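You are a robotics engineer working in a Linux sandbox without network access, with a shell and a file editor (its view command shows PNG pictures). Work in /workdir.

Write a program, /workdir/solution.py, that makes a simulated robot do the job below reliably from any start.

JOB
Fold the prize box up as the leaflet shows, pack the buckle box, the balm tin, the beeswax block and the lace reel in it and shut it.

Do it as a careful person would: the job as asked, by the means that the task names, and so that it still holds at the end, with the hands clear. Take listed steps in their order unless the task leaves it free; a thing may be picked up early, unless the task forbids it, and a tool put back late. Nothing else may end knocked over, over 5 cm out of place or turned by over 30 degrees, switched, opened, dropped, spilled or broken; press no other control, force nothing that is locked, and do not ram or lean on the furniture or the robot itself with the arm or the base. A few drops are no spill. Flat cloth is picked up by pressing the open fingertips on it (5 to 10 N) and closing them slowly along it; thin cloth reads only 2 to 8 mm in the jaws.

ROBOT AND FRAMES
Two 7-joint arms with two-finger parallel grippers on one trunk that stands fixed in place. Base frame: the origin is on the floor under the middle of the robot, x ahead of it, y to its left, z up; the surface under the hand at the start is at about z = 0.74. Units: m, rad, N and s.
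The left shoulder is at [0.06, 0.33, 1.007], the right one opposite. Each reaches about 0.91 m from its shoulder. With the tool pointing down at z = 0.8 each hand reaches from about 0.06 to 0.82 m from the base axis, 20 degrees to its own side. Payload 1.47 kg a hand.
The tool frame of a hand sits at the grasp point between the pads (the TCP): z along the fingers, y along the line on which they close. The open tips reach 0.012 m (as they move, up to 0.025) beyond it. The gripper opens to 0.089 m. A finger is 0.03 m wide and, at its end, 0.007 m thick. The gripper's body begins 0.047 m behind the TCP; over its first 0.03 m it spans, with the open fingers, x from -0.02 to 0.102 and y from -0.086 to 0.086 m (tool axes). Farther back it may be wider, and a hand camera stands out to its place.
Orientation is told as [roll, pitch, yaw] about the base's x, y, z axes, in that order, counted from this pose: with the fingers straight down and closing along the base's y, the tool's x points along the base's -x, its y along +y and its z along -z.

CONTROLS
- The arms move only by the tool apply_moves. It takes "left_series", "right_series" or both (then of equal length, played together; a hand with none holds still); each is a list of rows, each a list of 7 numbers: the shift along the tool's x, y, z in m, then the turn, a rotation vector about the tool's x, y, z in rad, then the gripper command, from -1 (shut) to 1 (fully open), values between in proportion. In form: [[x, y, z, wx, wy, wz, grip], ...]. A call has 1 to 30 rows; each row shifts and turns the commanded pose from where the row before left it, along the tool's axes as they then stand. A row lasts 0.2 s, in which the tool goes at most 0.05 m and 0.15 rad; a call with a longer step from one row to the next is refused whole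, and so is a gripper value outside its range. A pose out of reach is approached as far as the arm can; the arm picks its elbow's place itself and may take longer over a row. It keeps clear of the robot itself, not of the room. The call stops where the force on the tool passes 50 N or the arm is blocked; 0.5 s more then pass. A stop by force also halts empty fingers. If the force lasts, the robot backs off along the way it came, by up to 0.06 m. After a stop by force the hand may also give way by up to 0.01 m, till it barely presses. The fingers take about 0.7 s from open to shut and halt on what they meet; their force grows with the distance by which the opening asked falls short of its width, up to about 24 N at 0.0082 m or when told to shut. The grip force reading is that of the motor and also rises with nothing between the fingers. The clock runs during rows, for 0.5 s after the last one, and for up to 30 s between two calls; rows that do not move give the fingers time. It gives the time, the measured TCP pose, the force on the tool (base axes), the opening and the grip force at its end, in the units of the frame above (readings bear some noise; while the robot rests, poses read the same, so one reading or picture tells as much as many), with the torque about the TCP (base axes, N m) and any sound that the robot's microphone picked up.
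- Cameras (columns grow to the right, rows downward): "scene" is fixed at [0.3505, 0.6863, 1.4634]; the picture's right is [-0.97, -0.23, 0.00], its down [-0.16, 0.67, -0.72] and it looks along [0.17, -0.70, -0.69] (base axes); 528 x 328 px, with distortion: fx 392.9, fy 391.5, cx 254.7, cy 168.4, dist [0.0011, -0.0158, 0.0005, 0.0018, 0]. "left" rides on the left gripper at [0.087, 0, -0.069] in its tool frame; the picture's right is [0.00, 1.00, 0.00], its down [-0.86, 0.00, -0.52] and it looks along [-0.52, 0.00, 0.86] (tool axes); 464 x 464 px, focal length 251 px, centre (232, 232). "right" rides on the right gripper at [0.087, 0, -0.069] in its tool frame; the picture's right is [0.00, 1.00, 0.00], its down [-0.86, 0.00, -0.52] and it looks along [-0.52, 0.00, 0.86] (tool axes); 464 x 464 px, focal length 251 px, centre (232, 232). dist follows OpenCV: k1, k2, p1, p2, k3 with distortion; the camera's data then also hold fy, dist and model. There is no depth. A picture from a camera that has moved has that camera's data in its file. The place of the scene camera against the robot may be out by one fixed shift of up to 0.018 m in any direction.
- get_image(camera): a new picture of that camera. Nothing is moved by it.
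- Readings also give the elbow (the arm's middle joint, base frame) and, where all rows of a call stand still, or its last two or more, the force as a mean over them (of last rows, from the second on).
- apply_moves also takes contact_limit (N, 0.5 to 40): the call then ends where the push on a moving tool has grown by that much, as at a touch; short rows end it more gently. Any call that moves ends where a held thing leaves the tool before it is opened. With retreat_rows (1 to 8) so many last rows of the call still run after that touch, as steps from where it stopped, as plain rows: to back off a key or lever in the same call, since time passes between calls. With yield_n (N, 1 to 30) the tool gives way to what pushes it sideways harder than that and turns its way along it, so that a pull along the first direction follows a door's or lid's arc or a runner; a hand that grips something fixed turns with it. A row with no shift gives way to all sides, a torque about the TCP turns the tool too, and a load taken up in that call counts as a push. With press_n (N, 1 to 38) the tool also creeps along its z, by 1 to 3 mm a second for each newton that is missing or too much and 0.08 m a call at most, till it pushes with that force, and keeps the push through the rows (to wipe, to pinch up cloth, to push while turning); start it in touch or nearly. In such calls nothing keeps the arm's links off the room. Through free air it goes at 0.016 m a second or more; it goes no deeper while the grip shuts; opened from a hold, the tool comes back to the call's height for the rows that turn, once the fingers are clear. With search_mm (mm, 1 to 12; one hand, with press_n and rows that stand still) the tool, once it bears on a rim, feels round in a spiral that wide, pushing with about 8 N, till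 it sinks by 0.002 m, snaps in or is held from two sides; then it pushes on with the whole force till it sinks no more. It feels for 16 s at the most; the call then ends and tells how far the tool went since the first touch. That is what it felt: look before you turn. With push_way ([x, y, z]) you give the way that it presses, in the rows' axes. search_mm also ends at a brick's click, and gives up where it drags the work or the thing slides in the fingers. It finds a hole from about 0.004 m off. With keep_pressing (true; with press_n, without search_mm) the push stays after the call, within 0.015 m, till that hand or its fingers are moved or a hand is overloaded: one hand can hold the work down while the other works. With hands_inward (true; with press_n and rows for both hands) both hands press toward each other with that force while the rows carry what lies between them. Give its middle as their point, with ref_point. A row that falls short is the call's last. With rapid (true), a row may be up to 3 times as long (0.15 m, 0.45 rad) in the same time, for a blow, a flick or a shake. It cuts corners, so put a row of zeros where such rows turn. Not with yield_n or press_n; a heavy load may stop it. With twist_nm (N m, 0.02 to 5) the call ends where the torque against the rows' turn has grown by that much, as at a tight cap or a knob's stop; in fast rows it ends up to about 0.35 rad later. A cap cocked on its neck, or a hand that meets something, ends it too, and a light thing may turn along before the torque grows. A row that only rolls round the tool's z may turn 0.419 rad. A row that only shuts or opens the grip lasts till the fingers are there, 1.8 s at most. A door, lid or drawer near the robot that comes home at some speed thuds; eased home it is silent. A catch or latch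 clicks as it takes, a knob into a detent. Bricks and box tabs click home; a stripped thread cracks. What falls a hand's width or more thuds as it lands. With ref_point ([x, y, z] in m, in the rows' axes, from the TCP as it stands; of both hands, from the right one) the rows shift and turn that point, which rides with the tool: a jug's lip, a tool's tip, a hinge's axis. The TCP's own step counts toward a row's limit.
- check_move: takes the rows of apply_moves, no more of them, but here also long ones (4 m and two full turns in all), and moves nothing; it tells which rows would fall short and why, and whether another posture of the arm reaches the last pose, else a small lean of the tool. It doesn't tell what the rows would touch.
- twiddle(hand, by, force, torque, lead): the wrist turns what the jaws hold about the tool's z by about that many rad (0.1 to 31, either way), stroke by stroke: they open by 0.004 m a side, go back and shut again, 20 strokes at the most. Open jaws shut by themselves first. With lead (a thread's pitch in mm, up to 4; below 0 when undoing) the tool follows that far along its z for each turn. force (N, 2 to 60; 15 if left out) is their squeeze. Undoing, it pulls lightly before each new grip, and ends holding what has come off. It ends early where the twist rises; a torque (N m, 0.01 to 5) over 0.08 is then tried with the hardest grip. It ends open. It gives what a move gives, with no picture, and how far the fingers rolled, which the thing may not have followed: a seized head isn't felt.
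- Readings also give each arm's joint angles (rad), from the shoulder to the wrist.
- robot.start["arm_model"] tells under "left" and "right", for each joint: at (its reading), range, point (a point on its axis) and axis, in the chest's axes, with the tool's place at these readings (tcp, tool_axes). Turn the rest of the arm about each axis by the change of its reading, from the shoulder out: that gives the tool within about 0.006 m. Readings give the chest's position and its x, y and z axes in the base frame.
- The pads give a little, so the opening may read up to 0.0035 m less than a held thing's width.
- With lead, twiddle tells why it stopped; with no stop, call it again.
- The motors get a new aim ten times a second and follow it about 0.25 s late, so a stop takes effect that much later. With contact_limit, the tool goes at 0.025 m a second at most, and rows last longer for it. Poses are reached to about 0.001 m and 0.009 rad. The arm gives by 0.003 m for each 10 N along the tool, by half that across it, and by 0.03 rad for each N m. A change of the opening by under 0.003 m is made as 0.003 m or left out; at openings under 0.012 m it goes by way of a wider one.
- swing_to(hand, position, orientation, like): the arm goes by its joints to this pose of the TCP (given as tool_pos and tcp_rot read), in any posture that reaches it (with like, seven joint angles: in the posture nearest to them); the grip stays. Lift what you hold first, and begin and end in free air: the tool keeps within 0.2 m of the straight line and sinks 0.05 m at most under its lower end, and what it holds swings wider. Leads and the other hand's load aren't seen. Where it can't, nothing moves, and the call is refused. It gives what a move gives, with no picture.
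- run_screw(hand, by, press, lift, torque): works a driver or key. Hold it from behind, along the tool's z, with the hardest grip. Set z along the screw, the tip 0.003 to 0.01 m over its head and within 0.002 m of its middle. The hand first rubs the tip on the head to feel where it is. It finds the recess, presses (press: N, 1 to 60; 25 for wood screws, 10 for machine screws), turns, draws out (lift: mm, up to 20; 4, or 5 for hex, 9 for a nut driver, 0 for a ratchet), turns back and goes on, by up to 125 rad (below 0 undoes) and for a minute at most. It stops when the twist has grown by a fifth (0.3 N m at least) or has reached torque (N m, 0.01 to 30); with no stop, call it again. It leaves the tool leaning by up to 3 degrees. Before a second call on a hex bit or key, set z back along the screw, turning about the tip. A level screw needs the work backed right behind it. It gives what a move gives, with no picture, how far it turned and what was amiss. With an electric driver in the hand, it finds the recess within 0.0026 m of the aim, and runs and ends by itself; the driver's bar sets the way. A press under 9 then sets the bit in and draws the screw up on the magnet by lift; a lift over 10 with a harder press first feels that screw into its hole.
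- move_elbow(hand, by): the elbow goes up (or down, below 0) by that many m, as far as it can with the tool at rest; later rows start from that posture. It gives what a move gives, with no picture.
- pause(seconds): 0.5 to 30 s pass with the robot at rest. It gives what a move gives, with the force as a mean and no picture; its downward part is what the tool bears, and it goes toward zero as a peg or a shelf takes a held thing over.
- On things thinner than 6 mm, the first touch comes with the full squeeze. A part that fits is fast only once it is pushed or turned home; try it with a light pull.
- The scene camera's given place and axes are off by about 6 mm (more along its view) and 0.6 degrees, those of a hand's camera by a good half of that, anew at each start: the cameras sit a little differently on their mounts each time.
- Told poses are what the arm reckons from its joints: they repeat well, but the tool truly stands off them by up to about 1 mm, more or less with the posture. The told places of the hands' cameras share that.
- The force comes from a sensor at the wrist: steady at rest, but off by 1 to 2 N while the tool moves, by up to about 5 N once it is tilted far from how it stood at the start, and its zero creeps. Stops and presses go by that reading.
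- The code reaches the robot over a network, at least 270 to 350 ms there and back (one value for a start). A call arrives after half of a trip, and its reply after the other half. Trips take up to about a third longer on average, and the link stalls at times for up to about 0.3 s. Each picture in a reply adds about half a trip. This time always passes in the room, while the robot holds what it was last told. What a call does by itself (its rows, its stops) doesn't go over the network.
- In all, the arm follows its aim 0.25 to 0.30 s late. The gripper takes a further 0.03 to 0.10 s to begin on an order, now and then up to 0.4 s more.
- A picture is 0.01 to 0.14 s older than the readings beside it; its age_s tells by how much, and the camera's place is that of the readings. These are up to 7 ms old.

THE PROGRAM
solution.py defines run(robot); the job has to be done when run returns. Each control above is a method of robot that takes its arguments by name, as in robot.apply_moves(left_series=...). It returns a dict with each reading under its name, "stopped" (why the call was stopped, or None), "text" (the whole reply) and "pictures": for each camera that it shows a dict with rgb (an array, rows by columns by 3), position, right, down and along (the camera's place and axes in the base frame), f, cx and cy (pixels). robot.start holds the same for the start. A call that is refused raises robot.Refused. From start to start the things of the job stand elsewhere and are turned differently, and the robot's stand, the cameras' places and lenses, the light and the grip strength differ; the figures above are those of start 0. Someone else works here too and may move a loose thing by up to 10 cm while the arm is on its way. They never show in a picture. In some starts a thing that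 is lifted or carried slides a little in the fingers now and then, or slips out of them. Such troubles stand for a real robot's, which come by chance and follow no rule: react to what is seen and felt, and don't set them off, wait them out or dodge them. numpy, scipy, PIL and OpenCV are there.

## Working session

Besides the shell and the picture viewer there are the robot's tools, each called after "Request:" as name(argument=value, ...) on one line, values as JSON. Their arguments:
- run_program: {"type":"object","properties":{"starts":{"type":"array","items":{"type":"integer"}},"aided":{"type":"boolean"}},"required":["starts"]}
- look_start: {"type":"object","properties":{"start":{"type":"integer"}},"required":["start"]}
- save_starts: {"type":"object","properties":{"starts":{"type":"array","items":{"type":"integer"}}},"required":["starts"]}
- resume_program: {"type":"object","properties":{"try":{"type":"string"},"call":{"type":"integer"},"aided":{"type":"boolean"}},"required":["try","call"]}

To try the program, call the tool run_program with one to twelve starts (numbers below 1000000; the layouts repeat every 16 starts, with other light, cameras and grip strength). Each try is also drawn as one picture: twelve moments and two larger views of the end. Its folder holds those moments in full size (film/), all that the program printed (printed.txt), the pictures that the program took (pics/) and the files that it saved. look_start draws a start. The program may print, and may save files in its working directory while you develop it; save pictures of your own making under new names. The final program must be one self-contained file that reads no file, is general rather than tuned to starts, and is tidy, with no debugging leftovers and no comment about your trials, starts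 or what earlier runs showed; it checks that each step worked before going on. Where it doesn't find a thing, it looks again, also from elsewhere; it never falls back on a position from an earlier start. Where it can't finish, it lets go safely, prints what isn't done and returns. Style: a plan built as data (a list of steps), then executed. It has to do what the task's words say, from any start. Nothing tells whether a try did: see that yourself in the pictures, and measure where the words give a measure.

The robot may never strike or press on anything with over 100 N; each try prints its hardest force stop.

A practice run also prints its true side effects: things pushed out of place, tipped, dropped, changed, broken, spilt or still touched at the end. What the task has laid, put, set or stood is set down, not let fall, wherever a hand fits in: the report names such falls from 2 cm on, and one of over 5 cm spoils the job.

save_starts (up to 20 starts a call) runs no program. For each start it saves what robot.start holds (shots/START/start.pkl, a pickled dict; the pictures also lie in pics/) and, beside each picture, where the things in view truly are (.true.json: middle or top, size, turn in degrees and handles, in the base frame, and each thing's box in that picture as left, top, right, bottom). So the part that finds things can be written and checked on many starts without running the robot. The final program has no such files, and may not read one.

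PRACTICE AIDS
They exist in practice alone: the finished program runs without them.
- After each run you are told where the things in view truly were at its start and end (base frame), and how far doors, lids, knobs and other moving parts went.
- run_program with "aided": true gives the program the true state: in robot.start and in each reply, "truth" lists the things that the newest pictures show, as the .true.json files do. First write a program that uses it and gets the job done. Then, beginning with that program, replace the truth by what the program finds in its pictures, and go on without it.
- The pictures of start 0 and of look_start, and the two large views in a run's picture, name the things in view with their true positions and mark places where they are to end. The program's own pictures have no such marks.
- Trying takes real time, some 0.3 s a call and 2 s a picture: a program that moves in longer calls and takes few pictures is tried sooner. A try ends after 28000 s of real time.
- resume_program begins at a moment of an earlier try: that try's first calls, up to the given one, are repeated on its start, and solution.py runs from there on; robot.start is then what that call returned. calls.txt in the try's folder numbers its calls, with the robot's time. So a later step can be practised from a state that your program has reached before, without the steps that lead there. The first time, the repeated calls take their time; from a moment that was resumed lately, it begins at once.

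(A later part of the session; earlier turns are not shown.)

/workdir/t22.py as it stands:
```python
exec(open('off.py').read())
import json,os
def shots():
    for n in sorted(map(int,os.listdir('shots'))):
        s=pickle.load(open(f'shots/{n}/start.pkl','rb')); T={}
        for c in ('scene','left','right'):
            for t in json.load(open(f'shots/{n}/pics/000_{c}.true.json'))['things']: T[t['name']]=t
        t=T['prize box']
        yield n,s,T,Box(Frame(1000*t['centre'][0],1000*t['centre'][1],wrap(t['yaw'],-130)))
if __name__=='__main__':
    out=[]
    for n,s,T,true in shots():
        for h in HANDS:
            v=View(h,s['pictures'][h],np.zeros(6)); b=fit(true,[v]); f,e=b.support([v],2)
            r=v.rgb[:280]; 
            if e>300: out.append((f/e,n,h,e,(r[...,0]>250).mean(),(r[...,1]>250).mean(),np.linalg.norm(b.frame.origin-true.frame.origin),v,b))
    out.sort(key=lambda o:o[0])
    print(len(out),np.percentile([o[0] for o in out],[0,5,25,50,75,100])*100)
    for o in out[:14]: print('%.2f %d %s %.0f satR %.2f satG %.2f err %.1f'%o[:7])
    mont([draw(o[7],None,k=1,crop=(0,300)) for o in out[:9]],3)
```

View /workdir/v/m.png

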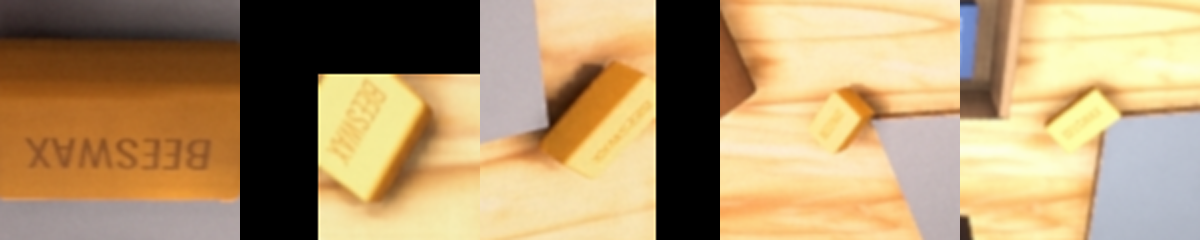

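```bash
cd /workdir && wc -l src/*.py && cat src/see.py
```

```text
    96 src/dev.py
    10 src/exp.py
    96 src/fold0.py
   277 src/fold1.py
    91 src/job.py
   254 src/motion.py
    78 src/route.py
   538 src/see.py
   480 src/skills.py
  1920 total


def strip(x0, x1, y0, y1):
    return [(x0, y0), (x1, y0), (x1, y1), (x0, y1)]


def panels():
    """The flat blank: for each panel its parent, a point of its hinge, the way it points and its outline."""
    found = {
        "base": (None, (0, 0), 0, strip(-91.5, 91.5, -76.5, 76.5)),
        "front wall": ("base", (0, -76.5), 270, strip(-91.5, 91.5, -76.5, -125.5)),
        "wall top": ("front wall", (0, -125.5), 270, strip(-90, 90, -125.5, -132.2)),
        "inner wall": ("wall top", (0, -132.2), 270, [(88.5, -132.2), (86, -179), (-86, -179), (-88.5, -132.2)]),
        "back wall": ("base", (0, 76.5), 90, strip(-91.5, 91.5, 76.5, 126)),
        "lid": ("back wall", (0, 126), 90, strip(-87, 87, 126, 269)),
        "flap": ("lid", (0, 269), 90, [(81, 269), (70, 309), (-70, 309), (-81, 269)])}
    for hand, s in SIGN.items():
        for name, parent, hinge, out, outline in (
                (" side", "base", (91.5, 0), OUT[hand], strip(91.5, 140.5, -73.2, 73.2)),
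                (" front ear", hand + " side", (0, -73.2), 270,
                 [(93, -73.2), (139.5, -73.2), (138.5, -113), (128, -132), (94, -132)]),
                (" back ear", hand + " side", (0, 73.2), 90,
                 [(93, 73.2), (139.5, 73.2), (138.5, 111), (128, 128.5), (94, 128.5)]),
                (" wing", "lid", (87, 0), OUT[hand],
                 [(87, 129), (103, 140), (117, 156), (126, 175), (126, 245.5), (87, 262.5)]),
                (" tab", "inner wall", (0, -179), 270, strip(33, 69, -179, -181.8))):
            found[hand + name] = (parent, (s * hinge[0], hinge[1]), out, [(s * x, y) for x, y in outline])
    return found


PANELS = panels()
# The rolled front shows best by the inner rim of its top; so its model leans in as far as that rim.
LOCKED = {"front wall": 100, "wall top": 80, "inner wall": 90, "left side": 90, "right side": 90,
          "left front ear": 125, "right front ear": 125}


def rim_marks(pitch=5.0):
    """Marks along the rims of all panels: the panel's number, the place and the step to the next mark."""
    marks = []
    for number, (_, _, _, outline) in enumerate(PANELS.values()):
        for a, b in zip(outline, outline[1:] + outline[:1]):
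            a, b = vec(*a, 1.5), vec(*b, 1.5)
            n = max(1, round(np.linalg.norm(b - a) / pitch))
            marks += [(number, a + (b - a) * (i + 0.5) / n, (b - a) / n) for i in range(n)]
    return map(np.array, zip(*marks))


OWNER, MARKS, STEPS = rim_marks()
CUT = np.array([name.endswith(("side", "ear", "wing", "flap")) for name in PANELS])[OWNER]


def sample(image, pixels):
    pixels = pixels.astype(np.float32)
    found = cv2.remap(image, pixels.reshape(len(pixels), -1, 2), None, cv2.INTER_LINEAR)
    return found.reshape(pixels.shape[:-1] + image.shape[2:])


def grown(mask, px):
    """The mask grown by so many pixels, or shrunk if that is below zero."""
    disc = cv2.getStructuringElement(cv2.MORPH_ELLIPSE, (2 * abs(px) + 1,) * 2)
    return (cv2.dilate if px > 0 else cv2.erode)(mask.astype(np.uint8), disc) > 0


def unclipped(channel, guess):
    """A colour channel, with the guess in those places where too much light has clipped it."""
    return channel + np.clip((channel - 238) / 14, 0, 1) * np.maximum(guess - channel, 0)


class Camera:
    def __init__(self, position, axes, focal=250.0, centre=(232, 232)):
        self.position, self.axes, self.focal, self.centre = position, axes, focal, vec(*centre)

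    def pixels(self, points):
        d = (points - self.position) @ self.axes
        return self.focal * d[..., :2] / np.maximum(d[..., 2:], 20.0) + self.centre

    def places(self, pixels, z):
        """Where the rays of these pixels meet the plane z above the table."""
        flat = (pixels - self.centre) / self.focal
        rays = np.concatenate([flat, np.ones_like(flat[..., :1])], -1) @ self.axes.T
        return self.position + rays * (TABLE + z - self.position[2]) / np.minimum(rays[..., 2:], -0.05)

    def reseated(self, mount):
        return Camera(self.position + self.axes @ mount[:3], self.axes @ turn(mount[3:]), self.focal, self.centre)


class View:
    """A hand's picture. Its shade is high on wood and lower on card, whatever the wood's grain."""

    def __init__(self, hand, picture, mount):
        self.hand, axes = hand, np.array([picture["right"], picture["down"], picture["along"]], float).T
        self.told = Camera(1000 * vec(*picture["position"]), axes, picture["f"], (picture["cx"], picture["cy"]))
        self.camera = self.told.reseated(mount)
        self.rgb = cv2.GaussianBlur(picture["rgb"].astype(np.float32), (0, 0), 0.7)
        high, highest = np.percentile(self.rgb[:300, :, 0], (92, 99.7))
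        if highest - high < 7:          # red piles up at this camera's white level
            self.rgb *= 255 / (highest + 1)
        red, green, blue = self.rgb.transpose(2, 0, 1)
        green = unclipped(green, 1.45 * blue * (blue < 225))
        red = unclipped(red, 1.25 * green * (blue < 225))
        wood = np.maximum(red + 0.5 * green - 0.85 * blue, 0)
        wood /= np.percentile(wood[:280], 88) + 1
        self.shade = np.log(wood + 0.15)
        self.groove = cv2.dilate(cv2.morphologyEx(self.shade, cv2.MORPH_BLACKHAT, np.ones((5, 5))), np.ones((3, 3)))
        bright = self.rgb.max(2)
        clear = ~grown(grown(bright < 0.33 * np.percentile(bright, 90), -3), 8)
        clear[:4] = clear[385:] = clear[:, :4] = clear[:, -4:] = False
        self.clear = clear.astype(np.float32)
        brown = (red - blue > 0.16 * red) & (green > blue) & (red > 0.97 * green)
        self.brown, self.tan = brown.astype(np.float32), (brown & (wood > 0.42)).astype(np.float32)

    def steps(self, pixels, normals, reach):
        """How the shade rises along each normal, at offsets of up to `reach` pixels."""
        offsets = np.arange(-reach - 1.5, reach + 1.6, 0.5)
        pixels = pixels[:, None] + offsets[:, None] * normals[:, None]
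        line, brown = sample(self.shade, pixels), sample(self.brown, pixels)
        return offsets[3:-3], (line[:, 6:] - line[:, :-6]) * (brown[:, :-6] > 0.5)


class Box:
    """The box as it is believed to stand: its frame and the angles of its hinges."""

    def __init__(self, frame, angles=()):
        self.frame, self.angles = frame, {**dict.fromkeys(PANELS, 0.0), **dict(angles)}
        placed = {None: (frame.axes, frame.origin)}
        for name, (parent, hinge, out, _) in PANELS.items():
            (axes, origin), hinge = placed[parent], vec(*hinge, 1.5)
            bent = axes @ turn(way(out - 90) * self.angles[name]) if self.angles[name] else axes
            placed[name] = (bent, origin + (axes - bent) @ hinge)
        self.axes, self.origins = map(np.array, zip(*[placed[name] for name in PANELS]))

    def folded(self, angles):
        return Box(self.frame, {**self.angles, **angles})

    @property
    def top(self):
        return max(self.marks()[:, 2].max() - TABLE, 52.0)

    @property
    def covered(self):
        return self.angles["back wall"] + self.angles["lid"] > 150

    def marks(self, which=slice(None), offset=0.0):
        owner = OWNER[which]
        return np.einsum("nij,nj->ni", self.axes[owner], MARKS[which] + offset) + self.origins[owner]

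    def rims(self, camera):
        """The marks' pixels, the rims' normals there and the pixels from mark to mark."""
        pixels = camera.pixels(self.marks())
        along = camera.pixels(self.marks(offset=STEPS)) - pixels
        length = np.linalg.norm(along, axis=1) + 1e-6
        return pixels, along[:, ::-1] * (1, -1) / length[:, None], length

    def silhouette(self, camera):
        """The marks on the box's outline in a picture: numbers, offsets to the face, pixels, normals, lengths."""
        cover = np.zeros((464, 464), np.uint8)
        for (_, _, _, outline), axes, origin in zip(PANELS.values(), self.axes, self.origins):
            corners = camera.pixels(np.array([(x, y, z) for x, y in outline for z in (0, 3)]) @ axes.T + origin)
            cv2.fillConvexPoly(cover, cv2.convexHull((16 * corners).astype(np.int32)), 1, shift=4)
        pixels, normals, length = self.rims(camera)
        thick = ((camera.pixels(self.marks(offset=1.5 * UP)) - pixels) * normals).sum(1)
        number = np.tile(np.arange(len(pixels)), 2)
        normals, thick = np.vstack([normals, -normals]), np.hstack([thick, -thick])
        pixels = pixels[number] + abs(thick)[:, None] * normals
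        keep = sample(cover, pixels[:, None] + vec(2, 3.5, 5)[:, None] * normals[:, None]).max(1) == 0
        keep &= (abs(pixels - 232).max(1) < 226) & (length[number] > 0.8)
        return number[keep], np.sign(thick[keep])[:, None] * 1.5 * UP, pixels[keep], normals[keep], length[number[keep]]

    def visible(self, view, camera=None):
        """The part of the silhouette that stands against the wood with nothing dark near it."""
        parts = self.silhouette(camera or view.camera)
        pixels, normals = parts[2:4]
        keep = sample(view.clear, pixels) * sample(view.tan, pixels + 6 * normals) > 0.9 if len(pixels) else []
        return [part[keep] for part in parts]

    def support(self, views, slack=1.5):
        """The pixels of outline that the pictures bear out, and those that they should."""
        found = expected = 0.0
        for view in views:
            _, _, pixels, normals, length = self.visible(view)
            if len(pixels):
                found += length @ np.clip((view.steps(pixels, normals, slack)[1].max(1) - 0.04) / 0.06, 0, 1)
                expected += length.sum()
        return found, expected

    def flutes(self, view):
        """By how many pixels the standing panels' dark cut edges are seen, rather than missed."""
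        marks, (pixels, _, length) = self.marks(), self.rims(view.camera)
        rays = marks - view.camera.position
        edge_on = abs((rays * self.axes[OWNER, :, 2]).sum(1)) < 0.7 * np.linalg.norm(rays, axis=1)
        counts = length * edge_on * CUT * (marks[:, 2] > TABLE + 24) * sample(view.clear, pixels)
        return counts @ np.clip((sample(view.groove, pixels) - 0.09) / 0.05, -1, 1)


def fit(box, views, hinges=(), mounts=None, reaches=(10, 7, 4, 3, 2, 2)):
    """Lays the box's outline on the edges in the pictures. Given `mounts`, it corrects these camera seats too."""
    seats, n = list(mounts or ()), 3 + len(hinges)
    start = np.hstack([box.frame.origin[:2], box.frame.yaw, [box.angles[h] for h in hinges], *map((mounts or {}).get, seats)])
    spread = np.hstack([40, 40, 15, [12] * len(hinges), ([3.5] * 3 + [0.35] * 3) * len(seats)])
    usual = start * (np.arange(len(start)) < n)

    def state(p):
        tried = dict(zip(seats, p[n:].reshape(-1, 6)))
        cameras = [view.told.reseated(tried[view.hand]) if view.hand in tried else view.camera for view in views]
        return Box(Frame(*p[:3]), {**box.angles, **dict(zip(hinges, p[3:]))}), cameras

    p = start.copy()
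    for reach in reaches:
        (now, cameras), matches = state(p), []
        for i, (view, camera) in enumerate(zip(views, cameras)):
            number, face, pixels, normals, _ = now.visible(view, camera)
            if len(number):
                offsets, rise = view.steps(pixels, normals, reach)
                best = (np.sqrt(np.maximum(rise, 0)) * np.exp(-0.2 * (offsets / reach) ** 2)).argmax(1)
                trust = np.clip((rise[np.arange(len(best)), best] - 0.04) / 0.08, 0, 1)
                matches.append((i, number, face, pixels + offsets[best, None] * normals, normals, trust))
        if not matches:
            break

        def misses(q):
            there, seen = state(q)
            return np.hstack([((seen[i].pixels(there.marks(number, face)) - edge) * normals).sum(1)
                              for i, number, face, edge, normals, _ in matches])

        miss, step = misses(p), np.zeros(len(p))
        slopes = np.array([(misses(p + d) - miss) / 0.05 for d in 0.05 * np.eye(len(p))]).T
        for scale in (0.6 * reach, 0.3 * reach, 0.25 * reach):
            weights = np.hstack([m[-1] for m in matches]) / (1 + ((miss + slopes @ step) / scale) ** 2) / 4
            step = -np.linalg.solve((slopes.T * weights) @ slopes + np.diag(spread ** -2),
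                                    (slopes.T * weights) @ miss + (p - usual) / spread ** 2)
        p += step
    box, cameras = state(p)
    if mounts:
        mounts.update(zip(seats, p[n:].reshape(-1, 6)))
        for view, camera in zip(views, cameras):
            view.camera = camera
    return box


CELL = 4.0
GRID = np.stack(np.meshgrid(np.arange(100, 1000, CELL), np.arange(-760, 640, CELL), [TABLE], indexing="ij"), -1)[:, :, 0]


def from_above(view, z):
    """The pixels of the grid's cells, and how well the picture shows each."""
    pixels = view.camera.pixels(GRID + z * UP)
    rays = GRID + z * UP - view.camera.position
    steep = (rays[..., 2] / np.linalg.norm(rays, axis=-1)) ** 4
    return pixels, (steep * (rays @ view.camera.axes[:, 2] > 30) * (sample(view.clear, pixels) > 0.99)).astype(np.float32)


def search(box, views):
    """Finds the box anywhere on the table by matching its outline, at every turn, to the edges in the pictures."""
    z = 0.4 * np.percentile(box.marks()[:, 2] - TABLE, 80)
    field, weight = np.zeros((3, *GRID.shape[:2]), np.float32), 1e-3
    for view in views:
        pixels, shown = from_above(view, z)
        brown = sample(view.brown, pixels)
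        rise = np.array(np.gradient(cv2.GaussianBlur(sample(view.shade, pixels), (0, 0), 0.8)))
        field[:2] += shown * grown(brown > 0.5, -2) * rise / np.maximum(np.hypot(*rise), 0.05)
        field[2] += shown * (1 - sample(view.tan, pixels))
        weight = weight + shown
    field = [cv2.GaussianBlur(part / weight, (0, 0), 1.2) for part in field]
    above, model = Camera(vec(0, 60, TABLE + 330), np.diag([1.0, -1.0, -1.0])), Box(Frame(0, 0, 0), box.angles)
    _, _, pixels, normals, length = model.silhouette(above)
    rim, normals = above.places(pixels, z)[:, :2] - (0, 60), normals * (1, -1) * length[:, None]
    inside = 0.9 * (model.marks()[:, :2] - (0, 60))
    found = []
    for yaw in range(-300, 60, 4):
        axes, score = turn(UP * yaw)[:2, :2], 0
        for part, places, worth in zip(field, (rim, rim, inside), (*axes @ normals.T, -1.0)):
            kernel = np.zeros((161, 161), np.float32)
            np.add.at(kernel, tuple(np.rint(places @ axes.T / CELL).astype(int).clip(-80, 80).T + 80), worth)
            score = score + cv2.filter2D(part, -1, kernel, borderType=cv2.BORDER_CONSTANT)
        found.append((score.max(), *GRID[np.unravel_index(score.argmax(), score.shape)][:2] - axes @ (0, 60), yaw))
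    peaks = [now for i, now in enumerate(found) if now >= max(found[i - 1], found[(i + 1) % len(found)])]
    fits = [fit(Box(Frame(*pose), box.angles), views) for _, *pose in sorted(peaks)[-4:]]
    return max(fits, key=lambda fitted: merit(fitted, views, 3))


def merit(box, views, slack=1.5):
    found, expected = box.support(views, slack)
    return found - 0.5 * expected + (0 if box.covered else 0.5 * sum(map(box.flutes, views)))


def locate(box, views, states, loose):
    """Fits the box's place, picks the likeliest of the states and refines it along with the loose hinges."""
    box = fit(box, views, reaches=(10, 7, 4))
    for choices in states:
        box = max([box] + [box.folded(angles) for angles in choices], key=lambda tried: merit(tried, views, 2))
    return fit(box, views, loose, reaches=(5, 4, 3, 2, 2))


def borne_out(box, views):
    found, expected = box.support(views, 2)
    return found > max(0.55 * expected, 180)


class Ground:
    """The table as the survey shows it: where its near edge runs and how much room there is at each place."""

    def __init__(self, views):
        votes = 0
        for view in views:
            pixels, shown = from_above(view, 0)
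            red, green, blue = sample(view.rgb, pixels).transpose(2, 0, 1)
            wood = (sample(view.tan, pixels) > 0.5) & (red - blue > 0.21 * red)
            votes = votes + shown * np.array([wood, ~wood & (green > 238), np.ones_like(wood)])
        wood, white, seen = votes
        free, middle = wood + white > 0.5 * seen, abs(GRID[0, :, 1] + 100) < 400
        share = free[:, middle].sum(1) / np.maximum((seen > 0)[:, middle].sum(1), 50)
        self.edge = GRID[np.argmax(share > 0.6), 0, 0]
        beyond = GRID[..., 0] - self.edge       # near the edge the dark floor makes pictures too bright: white is glare
        blocked = grown(grown(~free & (beyond > 25) | (wood < 0.5 * seen) & (beyond > 340), -2), 2)
        blocked = binary_fill_holes(grown(grown(blocked, 8), -8))
        _, labels, stats, _ = cv2.connectedComponentsWithStats(blocked.astype(np.uint8))
        blocked &= stats[labels, cv2.CC_STAT_AREA] > 100        # smaller spots are knots in the wood
        self.map = CELL * (distance_transform_edt(~blocked) - distance_transform_edt(blocked))

    def room(self, places):
        cells = np.clip(np.rint((places - GRID[0, 0, :2]) / CELL).astype(int), 0, np.array(self.map.shape) - 1)
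        return self.map[cells[..., 0], cells[..., 1]]


Sighting = namedtuple("Sighting", "miss place yaw")


class Thing:
    """A thing to pack: its length and width, its spot in the box, and a score that is about 1 on its colour."""

    HEIGHT = 20.0
    RAYS = np.array([way(a)[:2] for a in range(0, 360, 15)])

    def __init__(self, name, size, spot, colour):
        self.name, self.size, self.spot, self.colour = name, vec(*size), vec(*spot), colour
        self.round = size[0] == size[1]
        self.extents = np.array([self.extent(yaw) for yaw in range(180)])

    def extent(self, yaw, rays=RAYS):
        """How far it reaches from its middle along each ray."""
        if self.round:
            return np.full(len(rays), self.size[0] / 2)
        return abs(rays @ turn(UP * yaw)[:2, :2]) @ self.size / 2

    def distance(self, offsets, yaw):
        """How far these offsets from the middle of its foot lie beside it, or else over its middle."""
        return np.maximum((offsets[..., :2] @ self.RAYS.T - self.extent(yaw)).max(-1), offsets[..., 2] - self.HEIGHT / 2)

    def body(self, yaw):
        """Points all over it, from its middle."""
        points = self.RAYS if self.round else np.array(list(product(np.linspace(-1, 1, 5), repeat=2)))
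        return (points * self.size / 2) @ turn(UP * yaw)[:, :2].T

    def match(self, pixels, camera, level):
        """The place and yaw at which its outline best meets that of these pixels."""
        z = level(camera.places(pixels.mean(0), 25))
        rim = camera.places(pixels, z + self.HEIGHT)[:, :2]
        seen, foot = (rim @ self.RAYS.T).max(0), self.RAYS @ camera.position[:2]
        shrink = 1 - self.HEIGHT / (camera.position[2] - TABLE - z)
        middles = np.tile(rim.mean(0), (len(self.extents), 1))
        for _ in range(4):
            top = middles @ self.RAYS.T + self.extents
            miss = seen - np.maximum(top, foot + shrink * (top - foot))
            middles += 2 * miss @ self.RAYS / len(self.RAYS)
        miss = np.hypot(miss.std(1), (miss.mean(1) + 2) / 2)       # round corners make things look a little small
        return Sighting(miss.min(), vec(*middles[miss.argmin()], TABLE + z), float(miss.argmin()))

    def find(self, view, level):
        """The patch of its colour that best has its shape, or None. `level` tells how high things lie at a place."""
        score, found = self.colour(*view.rgb.transpose(2, 0, 1) + 4), []
        for least in (0.45, 0.65, 0.85):
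            mask = grown(grown(score > least, 1), -1).astype(np.uint8)
            for patch in cv2.findContours(mask, cv2.RETR_LIST, cv2.CHAIN_APPROX_SIMPLE)[0]:
                hull = cv2.convexHull(patch)
                if cv2.contourArea(hull) < 150 or cv2.contourArea(patch, oriented=True) > 0:
                    continue
                seen = self.match(hull[:, 0].astype(float), view.camera, level)
                if seen.miss < 4:
                    inside = cv2.fillConvexPoly(np.zeros_like(mask), hull, 1) > 0
                    colour = np.percentile(score[inside], 70)
                    contrast = colour - np.median(score[grown(inside, 6) & ~grown(inside, 2)])
                    found.append(seen._replace(miss=seen.miss + 8 * max(0, 0.85 - colour) + 8 * max(0, 0.55 - contrast)))
        return best_of(seen for seen in found if seen.miss < 4)


def best_of(sightings):
    return min(filter(None, sightings), key=lambda seen: seen.miss, default=None)


THINGS = [Thing("buckle box", (66, 46), (-35, -26), lambda r, g, b: np.minimum(b - r, 2 * (b - g)) / b / 0.48),
          Thing("balm tin", (52, 52), (-42, 32), lambda r, g, b: np.minimum(r - 2 * g + b, r - b) / r / 0.4),
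          Thing("beeswax block", (60, 36), (38, 30), lambda r, g, b: (np.minimum(r, g) - b) / g / 0.53),
          Thing("lace reel", (48, 48), (44, -25), lambda r, g, b: (g - np.maximum(r, 0.97 * b)) / g / 0.22)]


def overhead(place, heading, height=330, lean=13):
    """The pose that has the hand's camera that high over the place."""
    return Frame(*place[:2], 0).pose(UP * height, heading, -lean * way(heading), by=(87, 0, -69 - TIP))


class Eyes:
    """Takes the pictures and keeps what they have shown of the table, the box and the things."""

    def __init__(self, arms):
        self.arms, self.mounts = arms, {hand: np.zeros(6) for hand in HANDS}
        self.box, self.ground, self.things, self.loose = Box(Frame(0, 0, 0)), None, {}, []
        self.shifts = cycle((0, 90, -70))

    def view(self, hand):
        return View(hand, self.arms.robot.get_image(camera=hand)["pictures"][hand], self.mounts[hand])

    def go(self, **goals):
        z = self.box.top + 25
        self.arms.move({hand: self.arms.travel(hand, goal, z) + at(40, goal) for hand, goal in goals.items()})
        for hand, goal in goals.items():
            self.arms.unwind(hand, goal)
            self.arms.tare(hand)

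    def aside(self, hand):
        """A pose beside the box, out of the other hand's way."""
        x, y, _ = self.box.frame.origin
        return Pose((np.clip(x, 330, 480), max(np.clip(y, -400, 110) - 310 * SIGN[hand], -520), TABLE + 200),
                    np.clip(self.arms.pose[hand].heading, *{"left": (330, 450), "right": (-90, 90)}[hand]))

    def over_box(self, hand, heading, spot=(0, 60), lean=13):
        frame = self.box.frame
        place = np.clip(frame.point((*spot, 0))[:2], (300, -400), (620, 100))
        self.go(**{hand: overhead(place, heading + np.clip(frame.yaw, -190, -70), lean=lean),
                   OTHER[hand]: self.aside(OTHER[hand])})
        return self.view(hand)

    def survey(self):
        """Looks the whole table over, each time from other places."""
        views, shift = [], next(self.shifts)
        for x, lean in ((330, 0), (580, -12)):
            self.go(**{hand: Pose((x, y + shift, TABLE + 320), 180, (lean, 0, 0)) for hand, y in zip(HANDS, (210, -260))})
            views += [self.view(hand) for hand in HANDS]
        self.ground = self.ground or Ground(views)
        self.box = search(self.box, views)
        for thing in THINGS:
            self.things[thing] = self.spot(thing, views)
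        found, expected = self.box.support(views, 4)
        if found < max(0.5 * expected, 280):
            raise Trouble("the box is not to be seen")

    def calibrate(self):
        """Finds how the cameras sit on the hands, from views of the flat box from opposite sides."""
        views = [self.over_box(*how) for how in (("left", 360), ("right", 0), ("right", 180))]
        mounts = dict(self.mounts)
        box = fit(self.box, views, mounts=mounts, reaches=(12, 10, 7, 4, 3, 2, 2))
        if not borne_out(box, views):
            raise Trouble("the pictures of the box disagree")
        self.box, self.mounts = box, mounts

    def look(self, states=()):
        """Measures the box, and what lies in it, from above; looks farther afield where it isn't found."""
        for attempt in range(4):
            views, before = [self.over_box("right", 180)], self.box
            if states:
                views.append(self.over_box("right", 180, (-110, 110), 0))
            box = locate(before, views, states, self.loose)
            if not borne_out(box, views):
                box = max(box, locate(search(box, views), views, states, self.loose), key=lambda b: merit(b, views))
            self.looked(box, views)
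            if borne_out(box, views):
                self.box = box
                if np.linalg.norm(box.frame.origin - before.frame.origin) < 40:
                    seen = {thing: self.spot(thing, views[:1]) for thing in THINGS}
                    self.things.update({thing: now for thing, now in seen.items() if now and self.in_tray(now.place)})
                    return
            elif attempt < 3:
                self.survey()
        raise Trouble("the box is not to be made out")

    def lid_angle(self):
        """How far the nearly shut lid has come over, by a slanting look from behind."""
        self.go(right=self.box.frame.pose((0, 220, 240), 360, (-10, 32, 0), by=(87, 0, -69 - TIP)))
        box = self.box.folded({"back wall": 88, "lid": 90})
        box = locate(box, [self.view("right")], [[{"lid": lid} for lid in range(60, 90, 2)]], ())
        self.looked(box, [])
        return 88 + box.angles["lid"]

    def looked(self, box, views):
        pass

    def in_tray(self, place):
        return np.all(abs(self.box.frame.local(place)[:2]) < (90, 75))

    def level(self, place, lift=0):
        """How high a thing lies there: on the box's floor, on the board or on the table."""
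        return max(0, lift + (3 if self.in_tray(place) else 12 if self.ground.room(place[:2]) < 0 else 0))

    def spot(self, thing, views, lift=0):
        """The best sighting of the thing in these pictures, if it lies that high over the ground."""
        return best_of(thing.find(view, partial(self.level, lift=lift)) for view in views)

    def seek(self, thing):
        """Looks straight down on the thing with the left hand's camera, and gives that picture."""
        for _ in range(4):
            if not self.things[thing]:
                self.survey()
            before, self.things[thing] = self.things[thing], None
            if before:
                self.go(left=overhead(before.place, outward("left", before.place), 260), right=self.aside("right"))
                view = self.view("left")
                self.things[thing] = seen = self.spot(thing, [view])
                if seen and np.linalg.norm(seen.place - before.place) < 40:
                    return view
        raise Trouble("the " + thing.name + " is not to be seen")

    def pinpoint(self, thing, views):
        """The sighting from above, at the height at which a slanting picture agrees with it; or None."""
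        agreed = []
        for lift in (0, -12, 8, 16, 24, 32, 40):
            above, aslant = (self.spot(thing, [view], lift) for view in views)
            if above and aslant:
                agreed.append(above._replace(miss=np.linalg.norm(above.place - aslant.place) + 3 * bool(lift)))
        return best_of(seen for seen in agreed if seen.miss < 8)

    def from_walls(self, places):
        """How far these places are from the tray's walls and its open lid."""
        local = self.box.frame.local(places)[..., :2]
        return np.maximum(((89, 69) - abs(local - (0, 2))).min(-1), (abs(local - (0, 82)) - (94, 161)).max(-1))

    def from_others(self, places, thing):
        """How far these places are from the other things."""
        gaps = [other.distance(places - seen.place, seen.yaw) for other, seen in self.things.items()
                if seen and other is not thing]
        return np.min([np.full(places.shape[:-1], 99.0), *gaps], 0)

    def packed(self, thing):
        """Whether the thing lies in its own quarter of the tray, and not on another one."""
        seen, frame = self.things[thing], self.box.frame
        if not seen:
            return False
        body = seen.place + thing.body(seen.yaw)
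        return (np.all(abs(frame.local(body)[:, :2] - thing.spot) < thing.size / 2 + 13)
                and self.from_others(body, thing).min() > -5)
```

```bash
cd /workdir && cat t32.py t28.py off.py mk.sh sub.py
```

```text
exec(open('off.py').read())
P=[p for p in load('065_start1004') if p['step']=='pack the beeswax block']
print([(p['n'],p['by'][1],p['hand']) for p in P][:14]); th=THINGS[2]; ims=[]
for p in P[2:12]:
    t=p['T'][th.name]; v=view(p); c=1000*np.array(t['centre']); px=v.camera.pixels(c)
    if 0<px[0]<464 and 0<px[1]<400:
        print(p['n'],t['centre'],t['tilt'],px.round(),th.find(v,lambda q:0))
        ims.append(cv2.resize(np.pad(v.rgb.clip(0,255).astype(np.uint8),((60,60),(60,60),(0,0)))[int(px[1]):int(px[1])+120,int(px[0]):int(px[0])+120,::-1],None,fx=2,fy=2,interpolation=cv2.INTER_CUBIC))
mont(ims[:5],5)
__name__='x'
exec(open('t22.py').read())
miss=[];tot=0;false=[]
for n,s,T,true in shots():
    for h in HANDS:
        v=View(h,s['pictures'][h],np.zeros(6))
        for th in THINGS:
            if th.name not in T: continue
            c=1000*np.array(T[th.name]['centre']); px=v.camera.pixels(c); seen=th.find(v,lambda p:12)
            if seen and np.linalg.norm(seen.place[:2]-c[:2])>15: false.append((n,h,th.name,round(seen.miss,1)))
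            if 35<px[0]<430 and 30<px[1]<255:
                tot+=1
                if not seen: miss.append((n,h,th.name,px.round(),v.rgb[int(px[1]),int(px[0])-8].round(),v))
print(tot,len(miss)); print(false)
for m in miss: print(m[:5])
if miss: mont([cv2.resize(np.pad(m[5].rgb.astype(np.uint8),((60,60),(60,60),(0,0)))[int(m[3][1]):int(m[3][1])+120,int(m[3][0]):int(m[3][0])+120,::-1],None,fx=2,fy=2) for m in miss[:20]],5,out='v/n.png')
for f in ('motion','see','route','skills','job'): exec(open(f'src/{f}.py').read())
import pickle,glob,time,sys
from mont import mont
np.set_printoptions(precision=1,suppress=True,linewidth=200)
SH={'right side':'RS','left side':'LS','right front ear':'RFE','left front ear':'LFE','right back ear':'RBE','left back ear':'LBE','front wall':'FW','wall top':'WT','inner wall':'IW','back wall':'BW','lid':'LID','flap':'FL','right wing':'RW','left wing':'LW'}
TN={k:'prize box '+{'flap':'lid flap','right wing':'right lid wing','left wing':'left lid wing'}.get(k,k) for k in SH}
def load(run):
    P=pickle.load(open(glob.glob(f'runs/{run}*/pics.pkl')[0],'rb'))
    for p in P:
        p['picture']['rgb']=cv2.imdecode(p['picture']['rgb'],-1); T=p['T']
        if 'prize box' in T:
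            t=T['prize box']; p['true']=Box(Frame(1000*t['centre'][0],1000*t['centre'][1],wrap(t['yaw'],-130)),{k:T[v]['now'] for k,v in TN.items() if v in T})
        p['belief']=Box(Frame(*p['place']),p['angles'])
    return P
def view(p,mount=None): return View(p['hand'],p['picture'],p['mount'] if mount is None else mount)
def draw(v,box,what='rgb',k=2,crop=None):
    im=v.rgb[...,::-1] if what=='rgb' else np.dstack([np.clip((v.shade+0.9)/1.2,0,1)*255]*3)
    im=cv2.resize(im.astype(np.uint8),None,fx=k,fy=k,interpolation=cv2.INTER_CUBIC)
    if box is not None:
        for x,y in box.visible(v)[2]: cv2.circle(im,(int((x+.5)*k*16-8),int((y+.5)*k*16-8)),14,(0,0,255),-1,cv2.LINE_AA,4)
    return im[crop[0]*k:crop[1]*k] if crop else im
#!/bin/bash
# mk.sh [options-line] [run step]
cat src/motion.py src/see.py src/route.py src/skills.py src/job.py src/dev.py > solution.py
echo "$1" >> solution.py
if [ -n "$2" ]; then R=$(ls -d runs/$2*); L=$(grep "^$3 " $(find $R -name states.txt) | tail -1); echo "RESUME='$(echo $L | cut -d' ' -f3)'" >> solution.py; echo "$R call $(echo $L | cut -d' ' -f2)"; fi
python -c "compile(open('solution.py').read(),'s','exec')"
def sub(f,a,b,n=1):
    f='src/'+f+'.py'; s=open(f).read(); assert s.count(a)>=1,(f,a); assert n==0 or s.count(a)==n,(f,a,s.count(a)); open(f,'w').write(s.replace(a,b))
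def between(f,a,b,new):
    f='src/'+f+'.py'; s=open(f).read(); i=s.index(a); j=s.index(b,i) if b else len(s); open(f,'w').write(s[:i]+new+s[j:])
```

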